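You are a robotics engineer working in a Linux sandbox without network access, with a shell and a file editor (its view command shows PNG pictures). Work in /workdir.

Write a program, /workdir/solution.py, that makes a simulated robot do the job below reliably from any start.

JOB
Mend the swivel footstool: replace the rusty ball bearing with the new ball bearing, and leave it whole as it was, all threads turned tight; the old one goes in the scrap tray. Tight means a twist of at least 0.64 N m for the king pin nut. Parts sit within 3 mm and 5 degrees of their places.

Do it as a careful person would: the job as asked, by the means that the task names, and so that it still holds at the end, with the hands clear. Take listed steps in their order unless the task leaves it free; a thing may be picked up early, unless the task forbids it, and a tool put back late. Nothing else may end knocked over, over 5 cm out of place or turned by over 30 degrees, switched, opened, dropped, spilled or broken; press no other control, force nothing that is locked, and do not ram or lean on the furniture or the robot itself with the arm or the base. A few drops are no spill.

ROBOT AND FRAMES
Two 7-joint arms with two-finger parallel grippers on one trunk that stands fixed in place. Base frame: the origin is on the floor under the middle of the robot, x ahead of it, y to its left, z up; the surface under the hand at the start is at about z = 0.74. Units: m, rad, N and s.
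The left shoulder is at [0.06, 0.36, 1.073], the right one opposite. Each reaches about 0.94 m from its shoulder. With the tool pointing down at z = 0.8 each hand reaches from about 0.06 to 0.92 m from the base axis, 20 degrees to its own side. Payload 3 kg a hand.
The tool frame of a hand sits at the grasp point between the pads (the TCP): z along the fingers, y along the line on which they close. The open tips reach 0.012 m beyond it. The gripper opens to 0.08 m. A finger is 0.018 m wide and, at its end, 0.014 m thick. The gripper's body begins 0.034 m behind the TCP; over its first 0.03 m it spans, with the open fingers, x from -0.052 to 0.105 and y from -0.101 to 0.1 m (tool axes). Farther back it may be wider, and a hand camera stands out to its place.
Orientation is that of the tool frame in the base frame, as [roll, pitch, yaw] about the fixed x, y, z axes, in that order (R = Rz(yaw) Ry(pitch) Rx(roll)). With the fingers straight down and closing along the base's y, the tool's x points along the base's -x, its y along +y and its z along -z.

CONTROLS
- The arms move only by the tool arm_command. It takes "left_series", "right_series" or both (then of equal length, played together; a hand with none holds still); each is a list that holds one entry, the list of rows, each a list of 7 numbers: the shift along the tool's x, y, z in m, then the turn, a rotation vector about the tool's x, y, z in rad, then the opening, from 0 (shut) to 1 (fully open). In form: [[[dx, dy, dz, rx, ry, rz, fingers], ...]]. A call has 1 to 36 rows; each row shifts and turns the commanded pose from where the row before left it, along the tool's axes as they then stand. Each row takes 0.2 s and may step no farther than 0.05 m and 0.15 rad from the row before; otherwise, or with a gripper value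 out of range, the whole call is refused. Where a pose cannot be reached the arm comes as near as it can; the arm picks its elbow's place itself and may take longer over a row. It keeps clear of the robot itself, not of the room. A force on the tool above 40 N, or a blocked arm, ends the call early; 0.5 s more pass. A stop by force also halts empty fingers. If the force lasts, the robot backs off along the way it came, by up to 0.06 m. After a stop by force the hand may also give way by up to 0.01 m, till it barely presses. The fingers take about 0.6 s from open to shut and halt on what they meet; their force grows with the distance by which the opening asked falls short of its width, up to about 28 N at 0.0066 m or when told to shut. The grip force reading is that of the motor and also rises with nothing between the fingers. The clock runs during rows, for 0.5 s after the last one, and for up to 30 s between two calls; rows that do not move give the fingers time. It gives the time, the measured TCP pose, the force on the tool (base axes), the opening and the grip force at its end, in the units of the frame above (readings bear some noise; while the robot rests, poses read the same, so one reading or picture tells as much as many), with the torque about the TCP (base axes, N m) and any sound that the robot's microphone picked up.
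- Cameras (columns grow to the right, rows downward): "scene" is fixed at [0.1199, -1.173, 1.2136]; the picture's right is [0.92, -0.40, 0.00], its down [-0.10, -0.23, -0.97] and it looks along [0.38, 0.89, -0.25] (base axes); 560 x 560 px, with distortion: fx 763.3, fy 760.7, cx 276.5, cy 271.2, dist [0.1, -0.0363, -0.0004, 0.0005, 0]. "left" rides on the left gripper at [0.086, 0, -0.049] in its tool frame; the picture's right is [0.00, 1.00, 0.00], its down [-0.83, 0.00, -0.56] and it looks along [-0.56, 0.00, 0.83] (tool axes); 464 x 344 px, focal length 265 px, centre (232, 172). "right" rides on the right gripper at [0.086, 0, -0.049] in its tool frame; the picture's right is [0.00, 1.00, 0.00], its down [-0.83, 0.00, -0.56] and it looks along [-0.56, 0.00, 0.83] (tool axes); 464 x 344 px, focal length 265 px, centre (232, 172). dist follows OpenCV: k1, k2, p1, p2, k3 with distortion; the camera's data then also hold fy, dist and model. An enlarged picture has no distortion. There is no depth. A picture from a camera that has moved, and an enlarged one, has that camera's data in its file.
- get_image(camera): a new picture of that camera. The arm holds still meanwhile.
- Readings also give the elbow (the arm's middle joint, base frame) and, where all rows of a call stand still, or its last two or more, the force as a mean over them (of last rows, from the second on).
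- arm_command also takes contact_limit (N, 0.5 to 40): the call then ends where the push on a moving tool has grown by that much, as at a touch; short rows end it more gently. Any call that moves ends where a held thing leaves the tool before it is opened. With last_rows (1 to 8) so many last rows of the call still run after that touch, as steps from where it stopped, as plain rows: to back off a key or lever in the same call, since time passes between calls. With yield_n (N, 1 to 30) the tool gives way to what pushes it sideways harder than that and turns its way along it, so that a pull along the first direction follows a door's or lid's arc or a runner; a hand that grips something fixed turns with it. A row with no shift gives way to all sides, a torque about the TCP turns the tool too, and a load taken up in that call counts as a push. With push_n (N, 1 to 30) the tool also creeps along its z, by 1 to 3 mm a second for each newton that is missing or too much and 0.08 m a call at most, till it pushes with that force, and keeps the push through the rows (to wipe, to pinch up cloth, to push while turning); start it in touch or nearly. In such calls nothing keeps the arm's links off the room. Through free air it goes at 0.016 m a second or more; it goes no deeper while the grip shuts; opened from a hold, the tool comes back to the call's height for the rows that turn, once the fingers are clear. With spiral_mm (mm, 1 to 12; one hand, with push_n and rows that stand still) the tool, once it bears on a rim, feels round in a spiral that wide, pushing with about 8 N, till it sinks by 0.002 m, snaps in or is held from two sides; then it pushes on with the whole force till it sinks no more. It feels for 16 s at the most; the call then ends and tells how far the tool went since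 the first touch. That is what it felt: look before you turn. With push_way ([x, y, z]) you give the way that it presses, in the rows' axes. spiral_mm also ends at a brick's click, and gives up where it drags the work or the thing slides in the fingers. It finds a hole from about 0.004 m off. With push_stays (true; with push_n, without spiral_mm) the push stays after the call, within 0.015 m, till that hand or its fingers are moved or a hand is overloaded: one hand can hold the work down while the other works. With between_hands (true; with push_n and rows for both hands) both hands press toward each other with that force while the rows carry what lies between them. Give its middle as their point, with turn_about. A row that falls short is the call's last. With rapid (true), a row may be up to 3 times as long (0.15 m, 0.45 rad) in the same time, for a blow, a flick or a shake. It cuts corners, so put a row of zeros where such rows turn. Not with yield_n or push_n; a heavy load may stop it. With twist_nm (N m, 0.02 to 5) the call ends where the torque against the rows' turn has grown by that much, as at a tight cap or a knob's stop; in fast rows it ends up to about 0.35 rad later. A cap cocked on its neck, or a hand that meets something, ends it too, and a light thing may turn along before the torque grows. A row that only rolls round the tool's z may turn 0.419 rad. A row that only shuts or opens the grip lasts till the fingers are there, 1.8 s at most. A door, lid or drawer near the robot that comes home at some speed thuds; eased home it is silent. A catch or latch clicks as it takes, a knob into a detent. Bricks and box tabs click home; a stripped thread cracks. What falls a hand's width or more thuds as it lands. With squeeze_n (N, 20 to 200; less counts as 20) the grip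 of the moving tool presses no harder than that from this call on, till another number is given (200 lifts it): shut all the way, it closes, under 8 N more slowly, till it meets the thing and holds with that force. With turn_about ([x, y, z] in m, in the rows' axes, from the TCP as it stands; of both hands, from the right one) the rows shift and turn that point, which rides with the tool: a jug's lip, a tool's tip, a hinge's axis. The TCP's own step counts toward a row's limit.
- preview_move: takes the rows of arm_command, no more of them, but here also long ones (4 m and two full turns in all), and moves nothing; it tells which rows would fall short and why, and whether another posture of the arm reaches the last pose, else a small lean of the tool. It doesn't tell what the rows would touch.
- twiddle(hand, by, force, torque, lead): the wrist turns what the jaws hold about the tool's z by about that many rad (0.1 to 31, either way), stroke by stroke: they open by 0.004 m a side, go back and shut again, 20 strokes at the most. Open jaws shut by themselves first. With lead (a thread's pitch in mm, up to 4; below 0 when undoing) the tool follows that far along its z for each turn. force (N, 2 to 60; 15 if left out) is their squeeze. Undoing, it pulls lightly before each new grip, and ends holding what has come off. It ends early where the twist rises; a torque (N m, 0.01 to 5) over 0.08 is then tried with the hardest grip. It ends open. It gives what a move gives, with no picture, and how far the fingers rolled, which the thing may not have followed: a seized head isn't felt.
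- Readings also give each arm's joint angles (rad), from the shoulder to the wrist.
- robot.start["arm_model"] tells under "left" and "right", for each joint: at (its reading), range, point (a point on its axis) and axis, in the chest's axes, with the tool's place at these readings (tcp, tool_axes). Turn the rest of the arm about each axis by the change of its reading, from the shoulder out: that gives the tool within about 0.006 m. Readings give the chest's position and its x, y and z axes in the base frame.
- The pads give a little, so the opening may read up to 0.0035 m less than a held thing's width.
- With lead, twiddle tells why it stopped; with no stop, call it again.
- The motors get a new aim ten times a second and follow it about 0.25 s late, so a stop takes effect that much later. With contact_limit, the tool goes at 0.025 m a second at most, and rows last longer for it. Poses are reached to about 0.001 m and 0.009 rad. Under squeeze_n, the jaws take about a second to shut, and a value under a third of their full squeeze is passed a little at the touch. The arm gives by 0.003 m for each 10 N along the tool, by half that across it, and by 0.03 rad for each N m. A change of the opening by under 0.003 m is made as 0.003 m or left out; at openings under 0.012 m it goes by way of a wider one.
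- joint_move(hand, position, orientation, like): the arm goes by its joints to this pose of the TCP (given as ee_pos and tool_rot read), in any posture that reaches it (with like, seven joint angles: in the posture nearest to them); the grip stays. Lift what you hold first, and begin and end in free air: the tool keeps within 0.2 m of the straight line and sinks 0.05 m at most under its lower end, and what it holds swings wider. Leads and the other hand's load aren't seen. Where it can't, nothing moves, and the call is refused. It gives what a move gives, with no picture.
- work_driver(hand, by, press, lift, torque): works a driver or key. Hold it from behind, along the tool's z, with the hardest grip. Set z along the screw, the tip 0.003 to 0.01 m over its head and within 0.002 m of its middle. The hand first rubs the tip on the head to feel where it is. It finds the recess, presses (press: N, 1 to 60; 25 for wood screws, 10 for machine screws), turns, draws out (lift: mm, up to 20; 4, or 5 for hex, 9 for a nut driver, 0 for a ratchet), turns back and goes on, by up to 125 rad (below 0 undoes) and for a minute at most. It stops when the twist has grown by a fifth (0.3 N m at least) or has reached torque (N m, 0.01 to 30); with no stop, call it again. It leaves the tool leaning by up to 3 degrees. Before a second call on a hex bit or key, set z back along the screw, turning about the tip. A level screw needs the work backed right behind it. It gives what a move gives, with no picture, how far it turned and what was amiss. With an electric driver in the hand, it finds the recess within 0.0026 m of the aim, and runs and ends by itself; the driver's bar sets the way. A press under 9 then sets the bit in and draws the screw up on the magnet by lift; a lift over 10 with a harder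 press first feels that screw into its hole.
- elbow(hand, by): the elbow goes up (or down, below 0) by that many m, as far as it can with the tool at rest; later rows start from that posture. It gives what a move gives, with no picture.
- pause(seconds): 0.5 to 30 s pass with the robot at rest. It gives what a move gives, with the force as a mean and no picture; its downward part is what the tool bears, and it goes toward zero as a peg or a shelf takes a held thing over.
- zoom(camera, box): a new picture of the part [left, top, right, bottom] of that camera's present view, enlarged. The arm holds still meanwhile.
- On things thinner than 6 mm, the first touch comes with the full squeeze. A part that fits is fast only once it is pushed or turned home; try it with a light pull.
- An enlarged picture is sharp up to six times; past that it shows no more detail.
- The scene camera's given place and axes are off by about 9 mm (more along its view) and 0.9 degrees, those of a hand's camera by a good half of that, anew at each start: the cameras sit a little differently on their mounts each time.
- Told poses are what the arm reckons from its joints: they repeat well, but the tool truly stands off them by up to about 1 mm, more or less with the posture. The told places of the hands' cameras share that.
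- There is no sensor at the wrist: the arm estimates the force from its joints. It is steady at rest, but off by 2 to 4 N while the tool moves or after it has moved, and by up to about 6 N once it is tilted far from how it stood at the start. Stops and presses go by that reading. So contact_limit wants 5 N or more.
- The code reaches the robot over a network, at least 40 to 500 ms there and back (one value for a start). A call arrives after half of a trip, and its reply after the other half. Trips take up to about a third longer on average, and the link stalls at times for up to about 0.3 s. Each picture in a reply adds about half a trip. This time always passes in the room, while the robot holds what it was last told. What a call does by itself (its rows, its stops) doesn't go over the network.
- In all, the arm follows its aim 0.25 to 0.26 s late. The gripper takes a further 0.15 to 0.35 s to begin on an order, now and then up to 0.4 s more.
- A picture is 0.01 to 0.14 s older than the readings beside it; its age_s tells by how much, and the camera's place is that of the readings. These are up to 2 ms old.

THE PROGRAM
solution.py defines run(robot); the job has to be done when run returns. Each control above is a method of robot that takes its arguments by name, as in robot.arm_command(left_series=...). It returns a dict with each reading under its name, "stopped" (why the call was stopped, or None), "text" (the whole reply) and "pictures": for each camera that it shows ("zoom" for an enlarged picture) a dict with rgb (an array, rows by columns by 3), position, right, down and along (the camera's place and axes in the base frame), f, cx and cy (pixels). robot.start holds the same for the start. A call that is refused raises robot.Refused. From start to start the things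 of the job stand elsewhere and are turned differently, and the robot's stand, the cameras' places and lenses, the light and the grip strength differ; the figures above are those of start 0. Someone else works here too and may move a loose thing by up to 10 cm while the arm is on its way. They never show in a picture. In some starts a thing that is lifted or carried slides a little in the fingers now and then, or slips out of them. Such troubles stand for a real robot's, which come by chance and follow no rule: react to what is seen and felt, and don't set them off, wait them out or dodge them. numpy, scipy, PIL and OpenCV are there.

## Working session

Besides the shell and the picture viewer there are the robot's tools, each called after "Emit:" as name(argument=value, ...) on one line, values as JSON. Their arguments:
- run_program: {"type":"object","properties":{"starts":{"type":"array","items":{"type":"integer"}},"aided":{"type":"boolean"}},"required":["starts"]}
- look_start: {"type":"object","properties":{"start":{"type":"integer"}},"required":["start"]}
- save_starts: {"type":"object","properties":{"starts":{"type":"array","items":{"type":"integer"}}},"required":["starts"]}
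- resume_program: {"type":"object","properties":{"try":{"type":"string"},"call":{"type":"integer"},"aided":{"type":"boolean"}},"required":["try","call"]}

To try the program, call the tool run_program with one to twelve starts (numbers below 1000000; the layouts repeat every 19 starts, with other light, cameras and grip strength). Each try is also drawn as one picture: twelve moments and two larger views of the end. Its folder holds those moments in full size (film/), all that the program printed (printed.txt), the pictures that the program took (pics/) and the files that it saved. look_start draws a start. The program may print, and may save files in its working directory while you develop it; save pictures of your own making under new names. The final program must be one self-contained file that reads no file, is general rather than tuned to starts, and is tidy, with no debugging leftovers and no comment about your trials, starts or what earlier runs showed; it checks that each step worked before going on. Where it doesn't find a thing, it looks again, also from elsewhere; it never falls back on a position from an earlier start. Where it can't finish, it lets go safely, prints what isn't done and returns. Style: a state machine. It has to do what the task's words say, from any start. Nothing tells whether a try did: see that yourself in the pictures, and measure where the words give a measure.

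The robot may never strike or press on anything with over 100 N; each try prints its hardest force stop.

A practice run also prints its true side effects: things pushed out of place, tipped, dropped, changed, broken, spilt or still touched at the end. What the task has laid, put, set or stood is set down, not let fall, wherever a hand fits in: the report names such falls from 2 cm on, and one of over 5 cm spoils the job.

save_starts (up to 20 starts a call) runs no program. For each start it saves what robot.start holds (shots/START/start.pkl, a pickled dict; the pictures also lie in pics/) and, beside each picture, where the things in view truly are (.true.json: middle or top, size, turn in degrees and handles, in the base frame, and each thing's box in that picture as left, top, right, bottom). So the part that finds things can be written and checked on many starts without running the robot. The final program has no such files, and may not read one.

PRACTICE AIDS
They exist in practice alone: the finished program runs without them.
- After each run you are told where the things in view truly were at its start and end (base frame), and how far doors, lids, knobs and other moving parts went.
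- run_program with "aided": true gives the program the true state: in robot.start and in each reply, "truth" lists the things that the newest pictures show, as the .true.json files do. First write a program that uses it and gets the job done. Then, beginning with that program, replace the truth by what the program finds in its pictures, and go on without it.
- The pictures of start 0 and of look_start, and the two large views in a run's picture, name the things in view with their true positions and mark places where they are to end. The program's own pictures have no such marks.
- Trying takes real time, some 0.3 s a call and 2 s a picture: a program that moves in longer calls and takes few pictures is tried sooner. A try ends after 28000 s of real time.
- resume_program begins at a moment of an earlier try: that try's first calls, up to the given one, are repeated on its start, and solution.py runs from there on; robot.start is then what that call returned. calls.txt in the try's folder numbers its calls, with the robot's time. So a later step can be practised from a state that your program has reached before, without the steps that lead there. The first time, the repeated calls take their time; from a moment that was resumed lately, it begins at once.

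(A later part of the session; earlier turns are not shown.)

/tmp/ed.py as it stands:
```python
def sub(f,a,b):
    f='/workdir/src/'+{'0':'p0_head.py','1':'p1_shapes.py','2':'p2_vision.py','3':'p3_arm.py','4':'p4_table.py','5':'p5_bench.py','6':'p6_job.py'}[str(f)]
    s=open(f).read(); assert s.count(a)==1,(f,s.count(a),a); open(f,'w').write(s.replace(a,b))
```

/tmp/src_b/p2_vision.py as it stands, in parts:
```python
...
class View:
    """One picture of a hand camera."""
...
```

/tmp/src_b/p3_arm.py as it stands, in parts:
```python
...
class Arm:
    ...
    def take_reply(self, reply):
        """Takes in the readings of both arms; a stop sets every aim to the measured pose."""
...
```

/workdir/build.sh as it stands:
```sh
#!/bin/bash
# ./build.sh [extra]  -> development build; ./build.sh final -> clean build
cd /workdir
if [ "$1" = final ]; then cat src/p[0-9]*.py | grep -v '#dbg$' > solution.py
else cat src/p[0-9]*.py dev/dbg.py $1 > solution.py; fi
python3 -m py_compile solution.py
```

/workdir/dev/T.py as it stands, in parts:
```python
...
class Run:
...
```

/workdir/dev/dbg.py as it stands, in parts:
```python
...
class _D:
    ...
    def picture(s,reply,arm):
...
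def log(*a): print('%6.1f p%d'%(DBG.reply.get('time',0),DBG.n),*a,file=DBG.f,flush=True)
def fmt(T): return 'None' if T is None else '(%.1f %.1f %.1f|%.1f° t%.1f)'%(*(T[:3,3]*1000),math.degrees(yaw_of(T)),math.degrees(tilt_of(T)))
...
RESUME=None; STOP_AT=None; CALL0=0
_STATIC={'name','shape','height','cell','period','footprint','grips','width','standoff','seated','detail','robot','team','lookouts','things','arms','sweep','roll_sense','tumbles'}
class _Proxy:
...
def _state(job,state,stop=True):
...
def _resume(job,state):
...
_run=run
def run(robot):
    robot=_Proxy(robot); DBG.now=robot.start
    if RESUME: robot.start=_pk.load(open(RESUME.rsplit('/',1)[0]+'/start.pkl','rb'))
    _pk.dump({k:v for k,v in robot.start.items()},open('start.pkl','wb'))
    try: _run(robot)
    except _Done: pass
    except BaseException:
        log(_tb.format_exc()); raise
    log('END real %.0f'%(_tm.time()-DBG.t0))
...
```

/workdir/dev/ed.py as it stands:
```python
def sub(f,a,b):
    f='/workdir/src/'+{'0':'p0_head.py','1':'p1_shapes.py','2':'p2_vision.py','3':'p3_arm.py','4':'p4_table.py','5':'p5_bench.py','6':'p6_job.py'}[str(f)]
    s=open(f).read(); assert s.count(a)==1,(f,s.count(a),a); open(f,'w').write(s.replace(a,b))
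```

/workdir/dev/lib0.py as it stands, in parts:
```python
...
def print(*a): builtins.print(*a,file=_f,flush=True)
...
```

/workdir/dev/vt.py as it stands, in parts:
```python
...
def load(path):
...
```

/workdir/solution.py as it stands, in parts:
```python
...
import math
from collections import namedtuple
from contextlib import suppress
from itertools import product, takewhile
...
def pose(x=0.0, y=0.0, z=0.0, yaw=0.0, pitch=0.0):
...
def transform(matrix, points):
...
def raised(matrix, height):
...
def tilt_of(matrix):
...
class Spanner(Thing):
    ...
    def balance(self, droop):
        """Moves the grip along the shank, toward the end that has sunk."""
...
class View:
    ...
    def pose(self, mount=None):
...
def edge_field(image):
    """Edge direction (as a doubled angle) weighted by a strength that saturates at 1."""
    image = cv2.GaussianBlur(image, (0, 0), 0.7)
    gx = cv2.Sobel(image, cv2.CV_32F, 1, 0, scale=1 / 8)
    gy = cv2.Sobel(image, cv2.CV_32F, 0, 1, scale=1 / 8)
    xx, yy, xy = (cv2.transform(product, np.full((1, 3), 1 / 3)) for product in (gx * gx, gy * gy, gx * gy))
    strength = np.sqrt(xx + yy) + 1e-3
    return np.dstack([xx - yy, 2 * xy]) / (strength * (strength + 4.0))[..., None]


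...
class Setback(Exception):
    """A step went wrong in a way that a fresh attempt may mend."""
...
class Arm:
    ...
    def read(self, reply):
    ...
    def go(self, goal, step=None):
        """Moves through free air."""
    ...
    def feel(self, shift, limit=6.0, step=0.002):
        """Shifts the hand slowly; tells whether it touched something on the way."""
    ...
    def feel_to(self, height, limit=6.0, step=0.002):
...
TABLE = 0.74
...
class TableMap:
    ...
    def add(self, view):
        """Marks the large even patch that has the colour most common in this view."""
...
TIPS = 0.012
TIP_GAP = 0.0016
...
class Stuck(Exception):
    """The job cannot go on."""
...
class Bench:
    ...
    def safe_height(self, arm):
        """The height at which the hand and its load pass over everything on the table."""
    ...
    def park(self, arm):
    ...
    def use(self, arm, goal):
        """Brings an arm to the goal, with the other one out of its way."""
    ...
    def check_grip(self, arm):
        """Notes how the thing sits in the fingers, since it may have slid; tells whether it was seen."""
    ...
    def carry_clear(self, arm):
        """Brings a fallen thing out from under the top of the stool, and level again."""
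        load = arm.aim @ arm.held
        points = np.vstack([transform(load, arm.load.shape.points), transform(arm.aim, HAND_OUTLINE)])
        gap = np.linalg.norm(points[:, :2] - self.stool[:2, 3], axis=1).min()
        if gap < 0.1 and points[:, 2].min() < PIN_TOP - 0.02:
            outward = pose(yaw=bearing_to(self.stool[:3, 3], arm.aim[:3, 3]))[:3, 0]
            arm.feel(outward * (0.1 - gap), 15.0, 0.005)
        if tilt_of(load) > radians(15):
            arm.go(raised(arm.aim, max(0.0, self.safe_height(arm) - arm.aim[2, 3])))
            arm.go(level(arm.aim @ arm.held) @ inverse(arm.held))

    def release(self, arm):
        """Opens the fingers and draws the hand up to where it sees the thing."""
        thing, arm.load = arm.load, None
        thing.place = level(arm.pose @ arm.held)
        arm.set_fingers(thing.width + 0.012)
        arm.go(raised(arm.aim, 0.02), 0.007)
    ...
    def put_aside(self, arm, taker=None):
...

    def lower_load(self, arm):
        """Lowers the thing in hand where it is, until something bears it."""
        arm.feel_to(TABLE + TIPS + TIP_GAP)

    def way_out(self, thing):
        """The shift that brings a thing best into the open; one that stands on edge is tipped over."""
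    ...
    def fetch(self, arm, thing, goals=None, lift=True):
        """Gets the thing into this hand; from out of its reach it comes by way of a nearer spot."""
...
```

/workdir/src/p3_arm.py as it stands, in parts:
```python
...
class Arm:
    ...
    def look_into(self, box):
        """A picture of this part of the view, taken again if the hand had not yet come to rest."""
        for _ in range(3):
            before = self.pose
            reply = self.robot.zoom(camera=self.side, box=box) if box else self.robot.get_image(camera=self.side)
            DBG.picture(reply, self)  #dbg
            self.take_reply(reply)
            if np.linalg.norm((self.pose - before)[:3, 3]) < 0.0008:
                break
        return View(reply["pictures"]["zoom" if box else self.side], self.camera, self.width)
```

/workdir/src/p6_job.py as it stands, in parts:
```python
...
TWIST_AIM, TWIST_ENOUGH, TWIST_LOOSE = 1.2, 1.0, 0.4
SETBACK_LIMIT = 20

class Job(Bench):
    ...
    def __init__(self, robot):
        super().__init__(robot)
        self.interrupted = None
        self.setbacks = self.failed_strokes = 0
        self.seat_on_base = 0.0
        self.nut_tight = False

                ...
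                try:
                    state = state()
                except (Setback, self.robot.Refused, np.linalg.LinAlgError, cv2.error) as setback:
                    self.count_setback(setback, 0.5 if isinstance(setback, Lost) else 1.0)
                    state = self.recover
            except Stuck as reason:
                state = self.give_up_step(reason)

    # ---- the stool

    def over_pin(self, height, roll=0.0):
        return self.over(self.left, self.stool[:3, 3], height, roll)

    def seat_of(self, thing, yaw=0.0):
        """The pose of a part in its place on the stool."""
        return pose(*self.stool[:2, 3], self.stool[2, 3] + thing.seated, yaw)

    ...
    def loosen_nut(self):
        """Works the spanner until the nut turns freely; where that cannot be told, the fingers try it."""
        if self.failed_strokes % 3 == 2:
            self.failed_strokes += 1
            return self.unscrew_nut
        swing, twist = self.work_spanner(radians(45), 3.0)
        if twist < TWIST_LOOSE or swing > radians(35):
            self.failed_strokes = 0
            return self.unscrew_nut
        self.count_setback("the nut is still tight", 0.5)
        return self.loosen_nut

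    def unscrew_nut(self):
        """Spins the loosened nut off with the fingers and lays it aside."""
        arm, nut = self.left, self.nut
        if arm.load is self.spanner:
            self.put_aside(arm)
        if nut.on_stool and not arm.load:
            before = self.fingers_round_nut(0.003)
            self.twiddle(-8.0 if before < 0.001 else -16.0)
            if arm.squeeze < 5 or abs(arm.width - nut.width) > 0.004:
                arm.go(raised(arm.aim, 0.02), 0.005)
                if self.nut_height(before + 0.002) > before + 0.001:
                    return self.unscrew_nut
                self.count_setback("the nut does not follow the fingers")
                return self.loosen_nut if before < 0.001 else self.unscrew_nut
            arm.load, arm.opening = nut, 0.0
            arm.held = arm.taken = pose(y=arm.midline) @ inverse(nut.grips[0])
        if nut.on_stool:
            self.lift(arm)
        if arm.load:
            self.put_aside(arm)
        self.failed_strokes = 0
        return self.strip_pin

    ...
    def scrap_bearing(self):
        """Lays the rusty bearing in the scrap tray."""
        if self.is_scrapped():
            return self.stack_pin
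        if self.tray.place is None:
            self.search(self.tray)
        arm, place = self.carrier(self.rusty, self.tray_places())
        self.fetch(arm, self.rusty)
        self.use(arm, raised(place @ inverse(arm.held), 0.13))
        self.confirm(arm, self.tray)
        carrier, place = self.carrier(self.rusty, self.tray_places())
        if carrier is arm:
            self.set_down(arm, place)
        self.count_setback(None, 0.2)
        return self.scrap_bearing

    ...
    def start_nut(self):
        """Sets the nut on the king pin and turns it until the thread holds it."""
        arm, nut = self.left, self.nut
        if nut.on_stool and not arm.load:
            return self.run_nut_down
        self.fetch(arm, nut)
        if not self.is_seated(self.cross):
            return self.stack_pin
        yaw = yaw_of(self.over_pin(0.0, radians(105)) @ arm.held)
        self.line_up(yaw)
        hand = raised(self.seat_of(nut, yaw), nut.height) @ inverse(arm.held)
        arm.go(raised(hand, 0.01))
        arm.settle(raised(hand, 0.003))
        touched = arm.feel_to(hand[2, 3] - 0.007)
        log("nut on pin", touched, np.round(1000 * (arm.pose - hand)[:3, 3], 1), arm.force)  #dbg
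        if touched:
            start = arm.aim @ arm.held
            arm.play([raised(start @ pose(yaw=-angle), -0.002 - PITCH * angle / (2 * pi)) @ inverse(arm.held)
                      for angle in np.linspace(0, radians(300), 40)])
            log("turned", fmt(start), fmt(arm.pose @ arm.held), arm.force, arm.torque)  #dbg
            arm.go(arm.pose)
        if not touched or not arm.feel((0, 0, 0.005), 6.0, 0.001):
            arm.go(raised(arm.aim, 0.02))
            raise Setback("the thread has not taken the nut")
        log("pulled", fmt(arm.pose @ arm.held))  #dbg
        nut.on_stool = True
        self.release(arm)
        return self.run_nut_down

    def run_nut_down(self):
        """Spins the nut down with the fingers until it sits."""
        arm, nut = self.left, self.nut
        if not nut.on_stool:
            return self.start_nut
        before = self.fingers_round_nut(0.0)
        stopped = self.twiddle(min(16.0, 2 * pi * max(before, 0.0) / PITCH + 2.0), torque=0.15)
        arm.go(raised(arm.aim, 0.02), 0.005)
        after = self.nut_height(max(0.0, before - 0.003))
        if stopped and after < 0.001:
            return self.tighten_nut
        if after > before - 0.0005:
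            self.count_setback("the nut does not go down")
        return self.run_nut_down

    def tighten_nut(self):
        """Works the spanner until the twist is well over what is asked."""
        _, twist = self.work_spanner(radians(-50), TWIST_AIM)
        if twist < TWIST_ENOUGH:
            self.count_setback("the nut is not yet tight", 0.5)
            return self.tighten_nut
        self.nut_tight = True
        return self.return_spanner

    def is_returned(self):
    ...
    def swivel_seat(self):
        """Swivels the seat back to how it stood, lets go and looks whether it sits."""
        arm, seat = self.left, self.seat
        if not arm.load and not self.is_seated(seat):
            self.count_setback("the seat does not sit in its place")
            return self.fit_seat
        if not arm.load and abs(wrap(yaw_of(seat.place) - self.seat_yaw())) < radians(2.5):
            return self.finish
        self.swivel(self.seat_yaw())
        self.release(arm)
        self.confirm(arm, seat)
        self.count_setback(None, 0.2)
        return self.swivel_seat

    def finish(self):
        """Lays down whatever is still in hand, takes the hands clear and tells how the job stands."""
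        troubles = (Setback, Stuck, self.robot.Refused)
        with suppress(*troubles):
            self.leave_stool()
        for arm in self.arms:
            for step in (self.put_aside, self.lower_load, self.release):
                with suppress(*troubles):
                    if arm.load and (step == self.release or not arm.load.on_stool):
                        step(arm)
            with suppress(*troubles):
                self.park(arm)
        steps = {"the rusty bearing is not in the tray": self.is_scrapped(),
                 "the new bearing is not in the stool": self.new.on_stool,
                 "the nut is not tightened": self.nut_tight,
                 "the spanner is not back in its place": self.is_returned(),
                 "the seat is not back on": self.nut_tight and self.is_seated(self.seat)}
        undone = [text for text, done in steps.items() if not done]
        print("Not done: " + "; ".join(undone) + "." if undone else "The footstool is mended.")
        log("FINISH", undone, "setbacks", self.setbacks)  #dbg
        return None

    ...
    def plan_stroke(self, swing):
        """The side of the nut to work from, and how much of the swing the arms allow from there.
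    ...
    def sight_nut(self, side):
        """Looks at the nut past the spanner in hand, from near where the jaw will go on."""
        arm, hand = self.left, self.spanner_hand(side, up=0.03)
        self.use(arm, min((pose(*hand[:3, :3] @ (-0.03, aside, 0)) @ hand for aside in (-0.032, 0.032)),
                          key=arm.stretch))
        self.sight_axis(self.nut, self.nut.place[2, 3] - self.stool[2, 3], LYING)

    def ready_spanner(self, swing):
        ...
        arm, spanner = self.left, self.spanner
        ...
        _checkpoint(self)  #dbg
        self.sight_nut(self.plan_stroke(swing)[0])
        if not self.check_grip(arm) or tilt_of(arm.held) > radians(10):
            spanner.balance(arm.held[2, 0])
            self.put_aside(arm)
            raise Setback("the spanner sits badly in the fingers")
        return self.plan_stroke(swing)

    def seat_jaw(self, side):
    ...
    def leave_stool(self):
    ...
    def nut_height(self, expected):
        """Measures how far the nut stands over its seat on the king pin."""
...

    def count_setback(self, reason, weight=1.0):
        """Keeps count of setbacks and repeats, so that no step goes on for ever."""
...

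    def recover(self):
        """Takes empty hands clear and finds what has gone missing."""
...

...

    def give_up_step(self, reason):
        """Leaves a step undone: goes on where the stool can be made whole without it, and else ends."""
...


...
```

```bash
cd /workdir && cat > /tmp/e.py <<'E'
exec(open('/workdir/dev/ed.py').read())
import re
sub(0,"from collections import namedtuple\n","from collections import Counter, namedtuple\n")
sub(2,"(cv2.transform(product, np.full((1, 3), 1 / 3)) for product in (gx * gx, gy * gy, gx * gy))","(cv2.transform(term, np.full((1, 3), 1 / 3)) for term in (gx * gx, gy * gy, gx * gy))")
sub(5,'''
    def lower_load(self, arm):
        """Lowers the thing in hand where it is, until something bears it."""
        arm.feel_to(TABLE + TIPS + TIP_GAP)
''','')
s=open('src/p6_job.py').read()
a=s.index('        self.interrupted = None\n'); b=s.index('    # ---- the stool')
s=s[:a]+'''        self.mishaps = (Setback, robot.Refused, np.linalg.LinAlgError, cv2.error)
        self.interrupted = None
        self.failed_strokes = 0
        self.seat_on_base = 0.0
        self.nut_tight = False

    def run(self):
        state, visits = self.survey, Counter()
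        state = _resume(self, state)  #dbg
        while state:
            _state(self, state)  #dbg
            if state not in (self.recover, self.tidy):
                self.interrupted = state
            visits[state] += 1
            try:
                if visits[state] > MOST_VISITS:
                    raise Stuck("it does not come right")
                state = state()
            except self.mishaps as setback:
                log("SETBACK", setback, "" if isinstance(setback, Setback) else _tb.format_exc())  #dbg
                print(f"Trying again, since {setback}.")
                state = self.recover
            except Stuck as reason:
                log("STUCK", reason)  #dbg
                print(f"Leaving a step undone, since {reason}.")
                visits.clear()
                state = self.skip_step()

'''+s[b:]
s=s.replace("SETBACK_LIMIT = 20","MOST_VISITS = 20")
s=s.replace("        self.count_setback(None, 0.2)\n","")
a=s.index('    def count_setback'); b=s.index('    def recover(')
s=s[:a]+s[b:]
a=s.index('    def give_up_step'); b=s.index('def run(robot)')
s=s[:a]+'''    def skip_step(self):
        """The state after a step that is left undone: the next one if the stool can be made whole without it."""
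        for thing in self.things:
            thing.last_seen = None
        return {self.scrap_bearing: self.stack_pin,
                self.return_spanner: self.fit_seat}.get(self.interrupted, self.finish)

    def let_go(self, arm):
        """Lays down the thing in hand: on a free spot if that can be done, and else where it is."""
        if arm.load and not arm.load.on_stool:
            with suppress(Stuck, *self.mishaps):
                self.put_aside(arm)
        if arm.load:
            arm.feel_to(TABLE + TIPS + TIP_GAP)
            self.release(arm)


'''+s[b:]
open('src/p6_job.py','w').write(s)
sub(6,'''        troubles = (Setback, Stuck, self.robot.Refused)
        with suppress(*troubles):
            self.leave_stool()
        for arm in self.arms:
            for step in (self.put_aside, self.lower_load, self.release):
                with suppress(*troubles):
                    if arm.load and (step == self.release or not arm.load.on_stool):
                        step(arm)
            with suppress(*troubles):
                self.park(arm)
''','''        with suppress(*self.mishaps):
            self.leave_stool()
        for arm, step in product(self.arms, (self.let_go, self.park)):
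            with suppress(*self.mishaps):
                step(arm)
''')
sub(6,'''        log("FINISH", undone, "setbacks", self.setbacks)  #dbg''','''        log("FINISH", undone)  #dbg''')
sub(6,'''        self.count_setback("the nut is still tight", 0.5)
''','')
sub(6,'''                if self.nut_height(before + 0.002) > before + 0.001:
                    return self.unscrew_nut
                self.count_setback("the nut does not follow the fingers")
                return self.loosen_nut if before < 0.001 else self.unscrew_nut
''','''                risen = self.nut_height(before + 0.002) > before + 0.001
                return self.unscrew_nut if risen or before > 0.001 else self.loosen_nut
''')
sub(6,'''        if stopped and after < 0.001:
            return self.tighten_nut
        if after > before - 0.0005:
            self.count_setback("the nut does not go down")
        return self.run_nut_down
''','''        return self.tighten_nut if stopped and after < 0.001 else self.run_nut_down
''')
sub(6,'''        if twist < TWIST_ENOUGH:
            self.count_setback("the nut is not yet tight", 0.5)
            return self.tighten_nut
        self.nut_tight = True
        return self.return_spanner
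''','''        self.nut_tight = twist >= TWIST_ENOUGH
        return self.return_spanner if self.nut_tight else self.tighten_nut
''')
sub(6,'''            self.count_setback("the seat does not sit in its place")
''','')
sub(6,'''        if nut.on_stool and not arm.load:
            return self.run_nut_down
        self.fetch(arm, nut)
''','''        if nut.on_stool:
            if arm.load:
                self.release(arm)
            return self.run_nut_down
        self.fetch(arm, nut)
''')
sub(6,'''        touched = arm.feel_to(hand[2, 3] - 0.007)
        log("nut on pin", touched,''','''        nut.on_stool = arm.feel_to(hand[2, 3] - 0.007)
        log("nut on pin", nut.on_stool,''')
sub(6,'''        if touched:
            start = arm.aim @ arm.held
''','''        if nut.on_stool:
            start = arm.aim @ arm.held
''')
sub(6,'''            arm.go(arm.pose)
        if not touched or not arm.feel((0, 0, 0.005), 6.0, 0.001):
            arm.go(raised(arm.aim, 0.02))
            raise Setback("the thread has not taken the nut")
        log("pulled", fmt(arm.pose @ arm.held))  #dbg
        nut.on_stool = True
        self.release(arm)
        return self.run_nut_down
''','''            arm.go(arm.pose)
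            nut.on_stool = arm.feel((0, 0, 0.005), 6.0, 0.001)
        if not nut.on_stool:
            arm.go(raised(arm.aim, 0.02))
            raise Setback("the thread has not taken the nut")
        log("pulled", fmt(arm.pose @ arm.held))  #dbg
        return self.start_nut
''')
sub(6,'''        self.use(arm, min((pose(*hand[:3, :3] @ (-0.03, aside, 0)) @ hand for aside in (-0.032, 0.032)),
                          key=arm.stretch))
''','''        self.use(arm, min((hand @ pose(-0.03, aside) for aside in (-0.032, 0.032)), key=arm.stretch))
''')
sub(6,'''        self.sight_nut(self.plan_stroke(swing)[0])
        if not self.check_grip(arm) or tilt_of(arm.held) > radians(10):
            spanner.balance(arm.held[2, 0])
            self.put_aside(arm)
            raise Setback("the spanner sits badly in the fingers")
        return self.plan_stroke(swing)
''','''        arm.go(raised(arm.aim, max(0.0, self.safe_height(arm) - arm.aim[2, 3])))
        if not self.check_grip(arm) or tilt_of(arm.held) > radians(10):
            spanner.balance(arm.held[2, 0])
            self.put_aside(arm)
            raise Setback("the spanner sits badly in the fingers")
        self.sight_nut(self.plan_stroke(swing)[0])
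        return self.plan_stroke(swing)
''')
E
python3 /tmp/e.py && grep -n count_setback src/*.py; sed -i "s/'sweep','roll_sense','tumbles'}/'sweep','roll_sense','tumbles','mishaps'}/" dev/dbg.py; ./build.sh; cat > dev/lint.py <<'E'
import ast,builtins,sys,symtable
src=open('/workdir/solution.py').read(); tree=ast.parse(src)
top=symtable.symtable(src,'s','exec'); glob={s.get_name() for s in top.get_symbols() if s.is_assigned() or s.is_imported() or s.is_namespace()}
used=set()
def walk(t):
    for s in t.get_symbols():
        if s.is_referenced(): used.add(s.get_name())
        if s.is_global() and s.is_referenced() and s.get_name() not in glob and not hasattr(builtins,s.get_name()): print('undefined',s.get_name(),t.get_name())
        if t.get_type()=='function' and s.is_local() and s.is_assigned() and not s.is_referenced() and not any(s.get_name() in [x.get_name() for x in c.get_symbols()] for c in t.get_children()) and s.get_name()!='_': print('unused local',s.get_name(),t.get_name())
    for c in t.get_children(): walk(c)
walk(top); print('unused globals',glob-used)
attrs={n.attr for n in ast.walk(tree) if isinstance(n,ast.Attribute) and isinstance(n.ctx,ast.Load)}
stored={n.attr for n in ast.walk(tree) if isinstance(n,ast.Attribute) and isinstance(n.ctx,ast.Store)}
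meths={f.name for c in ast.walk(tree) if isinstance(c,ast.ClassDef) for f in c.body if isinstance(f,ast.FunctionDef)}
print('unused methods',meths-attrs-{'__init__'},'unused attrs',stored-attrs)
own={n.attr for n in ast.walk(tree) if isinstance(n,ast.Attribute) and isinstance(n.value,ast.Name) and n.value.id in('self','arm','thing','view','camera','spanner','nut','seat')}
print('unknown attrs',own-stored-meths)
print('long',[i+1 for i,l in enumerate(src.split('\n')) if len(l)>120 and not l.endswith('#dbg')])
E
./build.sh final; python3 dev/lint.py; ./build.sh
```

```text
unused local turn moved
unused local points surroundings
unused local height tipped_rests
unused local side __init__
unused local trial misfit
unused local mount misfit
unused local x hand_room
unused local y hand_room
unused local z hand_room
unused local guess right_way_round
unused local to_eye candidates
unused local pitches sight_load
unused local view study_seat
unused local way study_seat
unused local floor tray_places
unused local start start_nut
unused local point steadying_pose
unused local across seat_jaw
unused local sway seat_jaw
unused local start seat_jaw
unused local rest seat_jaw
unused globals {'run'}
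unused methods set() unused attrs set()
unknown attrs {'WRIST_BEHIND', 'WRIST_ASIDE', 'FULL_OPENING', 'TOOL_AXES', 'CELL'}
long []
```

Emit:
run_program(starts=[2,27,20,29], aided=true)

```text
start 2: the program crashed; ended at 8 s after 5 calls; force stops 0; side effects: none; picture: runs/034_start2/film.png
truly, at the start (base frame, m): footstool base middle [0.785, 0.167, 0.812], turned -19.0 degrees; new ball bearing middle [0.701, -0.126, 0.745], turned -69.0 degrees; seat cross middle [0.785, 0.167, 0.871], turned -19.0 degrees; round wooden seat middle [0.785, 0.167, 0.886], turned -19.0 degrees; swivel scrap top [0.677, -0.242, 0.744], turned -90.0 degrees; scrap tray middle [0.677, -0.242, 0.752], turned -90.0 degrees; spanner middle [0.556, -0.2, 0.745], turned -75.0 degrees; leaflet middle [0.897, -0.273, 0.873], turned -91.0 degrees
truly, at the end (base frame, m): footstool base middle [0.785, 0.167, 0.812], turned -19.0 degrees; new ball bearing middle [0.701, -0.126, 0.745], turned -69.0 degrees; seat cross middle [0.785, 0.167, 0.871], turned -19.0 degrees; round wooden seat middle [0.785, 0.167, 0.886], turned -19.0 degrees; swivel scrap top [0.677, -0.242, 0.744], turned -90.0 degrees; spanner middle [0.556, -0.2, 0.745], turned -75.0 degrees
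Traceback (most recent call last):
  File "solution.py", line 2072, in run
    try: _run(robot)
         ~~~~^^^^^^^
  File "solution.py", line 2015, in run
    Job(robot).run()
    ~~~~~~~~~~~~~~^^
  File "solution.py", line 1329, in run
    state = state()
  File "solution.py", line 1415, in survey
    self.table.add(arm.look())
                   ~~~~~~~~^^
  File "solution.py", line 640, in look
    return self.look_into(None if points is None else self.camera.zoom_box(self.pose, points))
           ~~~~~~~~~~~~~~^^^^^^^^^^^^^^^^^^^^^^^^^^^^^^^^^^^^^^^^^^^^^^^^^^^^^^^^^^^^^^^^^^^^^
  File "solution.py", line 648, in look_into
    self.take_reply(reply)
    ~~~~~~~~~~~~~~~^^^^^^^
  File "solution.py", line 529, in take_reply
    arm.read(reply)
    ~~~~~~~~^^^^^^^
  File "solution.py", line 516, in read
    self.pose = pose(*reply[f"{side}_ee_pos"])
                      ~~~~~^^^^^^^^^^^^^^^^^^
KeyError: 'left_ee_pos'

start 27: the program crashed; ended at 7 s after 4 calls; force stops 0; side effects: none; picture: runs/034_start27/film.png
truly, at the start (base frame, m): footstool base middle [0.589, 0.23, 0.812], turned -43.0 degrees; new ball bearing middle [0.599, -0.097, 0.745], turned -106.0 degrees; seat cross middle [0.589, 0.23, 0.871], turned -43.0 degrees; round wooden seat middle [0.589, 0.23, 0.886], turned -43.0 degrees; swivel scrap top [0.645, -0.206, 0.744], turned -90.0 degrees; spanner middle [0.507, -0.103, 0.745], turned -81.0 degrees; scrap tray middle [0.645, -0.206, 0.752], turned -90.0 degrees; leaflet middle [0.834, -0.204, 0.873], turned -85.0 degrees
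truly, at the end (base frame, m): footstool base middle [0.589, 0.23, 0.812], turned -43.0 degrees; new ball bearing middle [0.599, -0.097, 0.745], turned -106.0 degrees; bearing ring middle [0.589, 0.23, 0.862], turned -43.0 degrees; seat cross middle [0.589, 0.23, 0.871], turned -43.0 degrees; round wooden seat middle [0.589, 0.23, 0.886], turned -43.0 degrees; swivel scrap top [0.645, -0.206, 0.744], turned -90.0 degrees
Traceback (most recent call last):
  File "solution.py", line 2072, in run
    try: _run(robot)
         ~~~~^^^^^^^
  File "solution.py", line 2015, in run
    Job(robot).run()
    ~~~~~~~~~~~~~~^^
  File "solution.py", line 1329, in run
    state = state()
  File "solution.py", line 1415, in survey
    self.table.add(arm.look())
                   ~~~~~~~~^^
  File "solution.py", line 640, in look
    return self.look_into(None if points is None else self.camera.zoom_box(self.pose, points))
           ~~~~~~~~~~~~~~^^^^^^^^^^^^^^^^^^^^^^^^^^^^^^^^^^^^^^^^^^^^^^^^^^^^^^^^^^^^^^^^^^^^^
  File "solution.py", line 648, in look_into
    self.take_reply(reply)
    ~~~~~~~~~~~~~~~^^^^^^^
  File "solution.py", line 529, in take_reply
    arm.read(reply)
    ~~~~~~~~^^^^^^^
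  File "solution.py", line 516, in read
    self.pose = pose(*reply[f"{side}_ee_pos"])
                      ~~~~~^^^^^^^^^^^^^^^^^^
KeyError: 'left_ee_pos'

start 20: the program crashed; ended at 8 s after 4 calls; force stops 0; side effects: none; picture: runs/034_start20/film.png
truly, at the start (base frame, m): footstool base middle [0.572, 0.247, 0.812], turned 5.0 degrees; new ball bearing middle [0.743, 0.009, 0.745], turned -92.0 degrees; seat cross middle [0.572, 0.247, 0.871], turned 5.0 degrees; round wooden seat middle [0.572, 0.247, 0.886], turned 5.0 degrees; swivel scrap top [0.715, -0.127, 0.744], turned -86.0 degrees; spanner middle [0.587, -0.032, 0.745], turned -85.0 degrees
truly, at the end (base frame, m): footstool base middle [0.572, 0.247, 0.812], turned 5.0 degrees; new ball bearing middle [0.743, 0.009, 0.745], turned -92.0 degrees; bearing ring middle [0.572, 0.247, 0.862], turned 5.0 degrees; seat cross middle [0.572, 0.247, 0.871], turned 5.0 degrees; round wooden seat middle [0.572, 0.247, 0.886], turned 5.0 degrees; swivel scrap top [0.715, -0.127, 0.744], turned -86.0 degrees
Traceback (most recent call last):
  File "solution.py", line 2072, in run
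    try: _run(robot)
         ~~~~^^^^^^^
  File "solution.py", line 2015, in run
    Job(robot).run()
    ~~~~~~~~~~~~~~^^
  File "solution.py", line 1329, in run
    state = state()
  File "solution.py", line 1415, in survey
    self.table.add(arm.look())
                   ~~~~~~~~^^
  File "solution.py", line 640, in look
    return self.look_into(None if points is None else self.camera.zoom_box(self.pose, points))
           ~~~~~~~~~~~~~~^^^^^^^^^^^^^^^^^^^^^^^^^^^^^^^^^^^^^^^^^^^^^^^^^^^^^^^^^^^^^^^^^^^^^
  File "solution.py", line 648, in look_into
    self.take_reply(reply)
    ~~~~~~~~~~~~~~~^^^^^^^
  File "solution.py", line 529, in take_reply
    arm.read(reply)
    ~~~~~~~~^^^^^^^
  File "solution.py", line 516, in read
    self.pose = pose(*reply[f"{side}_ee_pos"])
                      ~~~~~^^^^^^^^^^^^^^^^^^
KeyError: 'left_ee_pos'

start 29: the program crashed; ended at 7 s after 4 calls; force stops 0; side effects: none; picture: runs/034_start29/film.png
truly, at the start (base frame, m): footstool base middle [0.641, 0.352, 0.812], turned -121.0 degrees; new ball bearing middle [0.699, 0.08, 0.745], turned -105.0 degrees; seat cross middle [0.641, 0.352, 0.871], turned -121.0 degrees; round wooden seat middle [0.641, 0.352, 0.886], turned -121.0 degrees; king pin nut middle [0.641, 0.352, 0.88], turned -121.0 degrees; swivel scrap top [0.755, -0.107, 0.744], turned -104.0 degrees; spanner middle [0.579, 0.014, 0.745], turned -117.0 degrees; scrap tray middle [0.755, -0.107, 0.752], turned -104.0 degrees
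truly, at the end (base frame, m): footstool base middle [0.641, 0.352, 0.812], turned -121.0 degrees; new ball bearing middle [0.699, 0.08, 0.745], turned -105.0 degrees; bearing ring middle [0.641, 0.352, 0.862], turned -121.0 degrees; seat cross middle [0.641, 0.352, 0.871], turned -121.0 degrees; round wooden seat middle [0.641, 0.352, 0.886], turned -121.0 degrees; swivel scrap top [0.755, -0.107, 0.744], turned -104.0 degrees
Traceback (most recent call last):
  File "solution.py", line 2072, in run
    try: _run(robot)
         ~~~~^^^^^^^
  File "solution.py", line 2015, in run
    Job(robot).run()
    ~~~~~~~~~~~~~~^^
  File "solution.py", line 1329, in run
    state = state()
  File "solution.py", line 1415, in survey
    self.table.add(arm.look())
                   ~~~~~~~~^^
  File "solution.py", line 640, in look
    return self.look_into(None if points is None else self.camera.zoom_box(self.pose, points))
           ~~~~~~~~~~~~~~^^^^^^^^^^^^^^^^^^^^^^^^^^^^^^^^^^^^^^^^^^^^^^^^^^^^^^^^^^^^^^^^^^^^^
  File "solution.py", line 648, in look_into
    self.take_reply(reply)
    ~~~~~~~~~~~~~~~^^^^^^^
  File "solution.py", line 529, in take_reply
    arm.read(reply)
    ~~~~~~~~^^^^^^^
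  File "solution.py", line 516, in read
    self.pose = pose(*reply[f"{side}_ee_pos"])
                      ~~~~~^^^^^^^^^^^^^^^^^^
KeyError: 'left_ee_pos'
```

```bash
cd /workdir && cat runs/034_start2/calls.txt; ls runs/034_start2 runs/034_start2/pics; cat runs/034_start2/pics/*5*.json | head -50; grep -n "def look" -A14 /tmp/src_032/p3_arm.py
```

```text
1 2.8 s arm_command
2 4.7 s arm_command
3 5.8 s arm_command
4 7.7 s arm_command
5 7.8 s get_image
runs/034_start2:
calls.txt
film
film.png
log.txt
meta.pkl
pics
printed.txt
solution.py
start.pkl
state_0.pkl

runs/034_start2/pics:
000_left.json
000_left.png
000_right.json
000_right.png
000_scene.json
000_scene.png
006_left.json
006_left.png
139:    def look(self, points=None):
140-        """A picture of the hand camera, enlarged on the given points where that helps."""
141-        return self.look_into(None if points is None else self.camera.zoom_box(self.pose, points))
142-
143:    def look_into(self, box):
144-        if box:
145-            reply = self.robot.zoom(camera=self.side, box=box)
146-        else:
147-            reply = self.robot.get_image(camera=self.side)
148-        DBG.picture(reply, self)  #dbg
149-        return View(reply["pictures"]["zoom" if box else self.side], self.camera, self.width)
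150-
151-cat: 'runs/034_start2/pics/*5*.json': No such file or directory
```

```bash
cd /workdir && cat > /tmp/e.py <<'E'
exec(open('/workdir/dev/ed.py').read())
sub(3,'''            before = self.pose
            reply = self.robot.zoom(camera=self.side, box=box) if box else self.robot.get_image(camera=self.side)
            DBG.picture(reply, self)  #dbg
            self.take_reply(reply)
            if np.linalg.norm((self.pose - before)[:3, 3]) < 0.0008:
                break
        return View(reply["pictures"]["zoom" if box else self.side], self.camera, self.width)
''','''            reply = self.robot.zoom(camera=self.side, box=box) if box else self.robot.get_image(camera=self.side)
            DBG.picture(reply, self)  #dbg
            view = View(reply["pictures"]["zoom" if box else self.side], self.camera, self.width)
            if np.linalg.norm((view.hand - self.pose)[:3, 3]) < 0.0008:
                break
            log("MOVING", fmt(self.pose), fmt(view.hand))  #dbg
            self.pose = view.hand
        return view
''')
E
python3 /tmp/e.py; ./build.sh; cat > /tmp/t.py <<'E'
exec(open('/workdir/dev/T.py').read())
class D:
    def __getattr__(s,k): return lambda *a:''
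DBG=D(); log=lambda *a:print(*a)
# offline smoke test: survey pictures of an earlier run through table.add / scan's candidate search
r=Run('032_start21')
for m in r.meta[:14]: print(m['n'],m['side'],m['width'],m['position'],m['f'])
E
python3 /tmp/t.py
```

```text
1 right 0.0 [ 0.436 -0.159  1.169] 264.6
2 right 0.0799 [ 0.436 -0.159  1.169] 264.6
3 right 0.0 [ 0.624 -0.139  1.161] 264.6
4 right 0.0797 [ 0.624 -0.139  1.161] 264.6
5 right 0.0797 [ 0.624 -0.139  1.161] 264.6
6 right 0.0797 [ 0.624 -0.139  1.161] 791.5
7 right 0.0797 [ 0.624 -0.139  1.161] 264.6
8 right 0.0797 [ 0.624 -0.139  1.161] 1569.4
9 right 0.0797 [ 0.624 -0.139  1.161] 264.6
10 right 0.0797 [ 0.624 -0.139  1.161] 1096.3
11 left 0.0 [0.438 0.36  1.168] 264.6
12 left 0.0799 [0.438 0.36  1.168] 264.6
13 left 0.0 [0.626 0.28  1.162] 264.6
14 left 0.0799 [0.626 0.28  1.162] 264.6
```

Emit:
run_program(starts=[2,27,20,29], aided=true)

```text
start 2: the program ran to its end; ended at 1223 s after 614 calls; force stops 0; side effects: none; picture: runs/035_start2/film.png
truly, at the start (base frame, m): footstool base middle [0.785, 0.167, 0.812], turned -19.0 degrees; new ball bearing middle [0.701, -0.126, 0.745], turned -69.0 degrees; seat cross middle [0.785, 0.167, 0.871], turned -19.0 degrees; round wooden seat middle [0.785, 0.167, 0.886], turned -19.0 degrees; swivel scrap top [0.677, -0.242, 0.744], turned -90.0 degrees; scrap tray middle [0.677, -0.242, 0.752], turned -90.0 degrees; spanner middle [0.556, -0.2, 0.745], turned -75.0 degrees; leaflet middle [0.897, -0.273, 0.873], turned -91.0 degrees
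truly, at the end (base frame, m): footstool base middle [0.782, 0.166, 0.812], turned -19.0 degrees; bearing ring middle [0.782, 0.166, 0.862], turned -20.0 degrees; seat cross middle [0.782, 0.165, 0.871], turned -110.0 degrees; round wooden seat middle [0.782, 0.165, 0.886], turned -20.0 degrees; rusty ball bearing middle [0.678, -0.242, 0.749], turned -93.0 degrees; swivel scrap top [0.677, -0.242, 0.744], turned -90.0 degrees; spanner middle [0.555, -0.2, 0.745], turned -75.0 degrees
Trying again, since the spanner slipped out of the fingers.
Trying again, since the cross slipped out of the fingers.
The footstool is mended.

start 27: the program ran to its end; ended at 1367 s after 776 calls; force stops 1, the hardest at 40 N; side effects: none; picture: runs/035_start27/film.png
truly, at the start (base frame, m): footstool base middle [0.589, 0.23, 0.812], turned -43.0 degrees; new ball bearing middle [0.599, -0.097, 0.745], turned -106.0 degrees; seat cross middle [0.589, 0.23, 0.871], turned -43.0 degrees; round wooden seat middle [0.589, 0.23, 0.886], turned -43.0 degrees; swivel scrap top [0.645, -0.206, 0.744], turned -90.0 degrees; spanner middle [0.507, -0.103, 0.745], turned -81.0 degrees; scrap tray middle [0.645, -0.206, 0.752], turned -90.0 degrees; leaflet middle [0.834, -0.204, 0.873], turned -85.0 degrees
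truly, at the end (base frame, m): footstool base middle [0.538, 0.224, 0.812], turned -26.0 degrees; bearing ring middle [0.538, 0.224, 0.862], turned 9.0 degrees; seat cross middle [0.538, 0.223, 0.871], turned -23.0 degrees; round wooden seat middle [0.538, 0.576, 0.763], turned 18.0 degrees; king pin nut middle [0.538, 0.224, 0.88], turned 118.0 degrees; rusty ball bearing middle [0.645, -0.206, 0.749], turned -105.0 degrees; swivel scrap top [0.645, -0.206, 0.744], turned -90.0 degrees; spanner middle [0.561, 0.442, 0.745], turned -121.0 degrees
Trying again, since the nut is not where it was.
Trying again, since the cross is not where it was.
Trying again, since the nut is not where it was.
Trying again, since the spanner slipped out of the fingers.
Leaving a step undone, since the spanner is out of reach.
Not done: the nut is not tightened; the spanner is not back in its place; the seat is not back on.

start 20: the program ran to its end; ended at 1226 s after 582 calls; force stops 0; side effects: none; picture: runs/035_start20/film.png
truly, at the start (base frame, m): footstool base middle [0.572, 0.247, 0.812], turned 5.0 degrees; new ball bearing middle [0.743, 0.009, 0.745], turned -92.0 degrees; seat cross middle [0.572, 0.247, 0.871], turned 5.0 degrees; round wooden seat middle [0.572, 0.247, 0.886], turned 5.0 degrees; swivel scrap top [0.715, -0.127, 0.744], turned -86.0 degrees; spanner middle [0.587, -0.032, 0.745], turned -85.0 degrees
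truly, at the end (base frame, m): footstool base middle [0.571, 0.246, 0.812], turned 5.0 degrees; bearing ring middle [0.571, 0.246, 0.862], turned -16.0 degrees; seat cross middle [0.572, 0.246, 0.871], turned -86.0 degrees; round wooden seat middle [0.572, 0.247, 0.886], turned 4.0 degrees; rusty ball bearing middle [0.716, -0.126, 0.749], turned -87.0 degrees; swivel scrap top [0.715, -0.127, 0.744], turned -86.0 degrees
The footstool is mended.

start 29: the program ran to its end; ended at 1142 s after 586 calls; force stops 0; side effects: none; picture: runs/035_start29/film.png
truly, at the start (base frame, m): footstool base middle [0.641, 0.352, 0.812], turned -121.0 degrees; new ball bearing middle [0.699, 0.08, 0.745], turned -105.0 degrees; seat cross middle [0.641, 0.352, 0.871], turned -121.0 degrees; round wooden seat middle [0.641, 0.352, 0.886], turned -121.0 degrees; king pin nut middle [0.641, 0.352, 0.88], turned -121.0 degrees; swivel scrap top [0.755, -0.107, 0.744], turned -104.0 degrees; spanner middle [0.579, 0.014, 0.745], turned -117.0 degrees; scrap tray middle [0.755, -0.107, 0.752], turned -104.0 degrees
truly, at the end (base frame, m): footstool base middle [0.638, 0.351, 0.812], turned -120.0 degrees; bearing ring middle [0.638, 0.351, 0.862], turned 143.0 degrees; seat cross middle [0.638, 0.352, 0.871], turned -121.0 degrees; round wooden seat middle [0.637, 0.352, 0.886], turned -121.0 degrees; king pin nut middle [0.638, 0.351, 0.88], turned -70.0 degrees; rusty ball bearing middle [0.753, -0.109, 0.749], turned 138.0 degrees; swivel scrap top [0.755, -0.107, 0.744], turned -104.0 degrees
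Trying again, since the ring slipped out of the fingers.
Trying again, since the ring slipped out of the fingers.
The footstool is mended.
```

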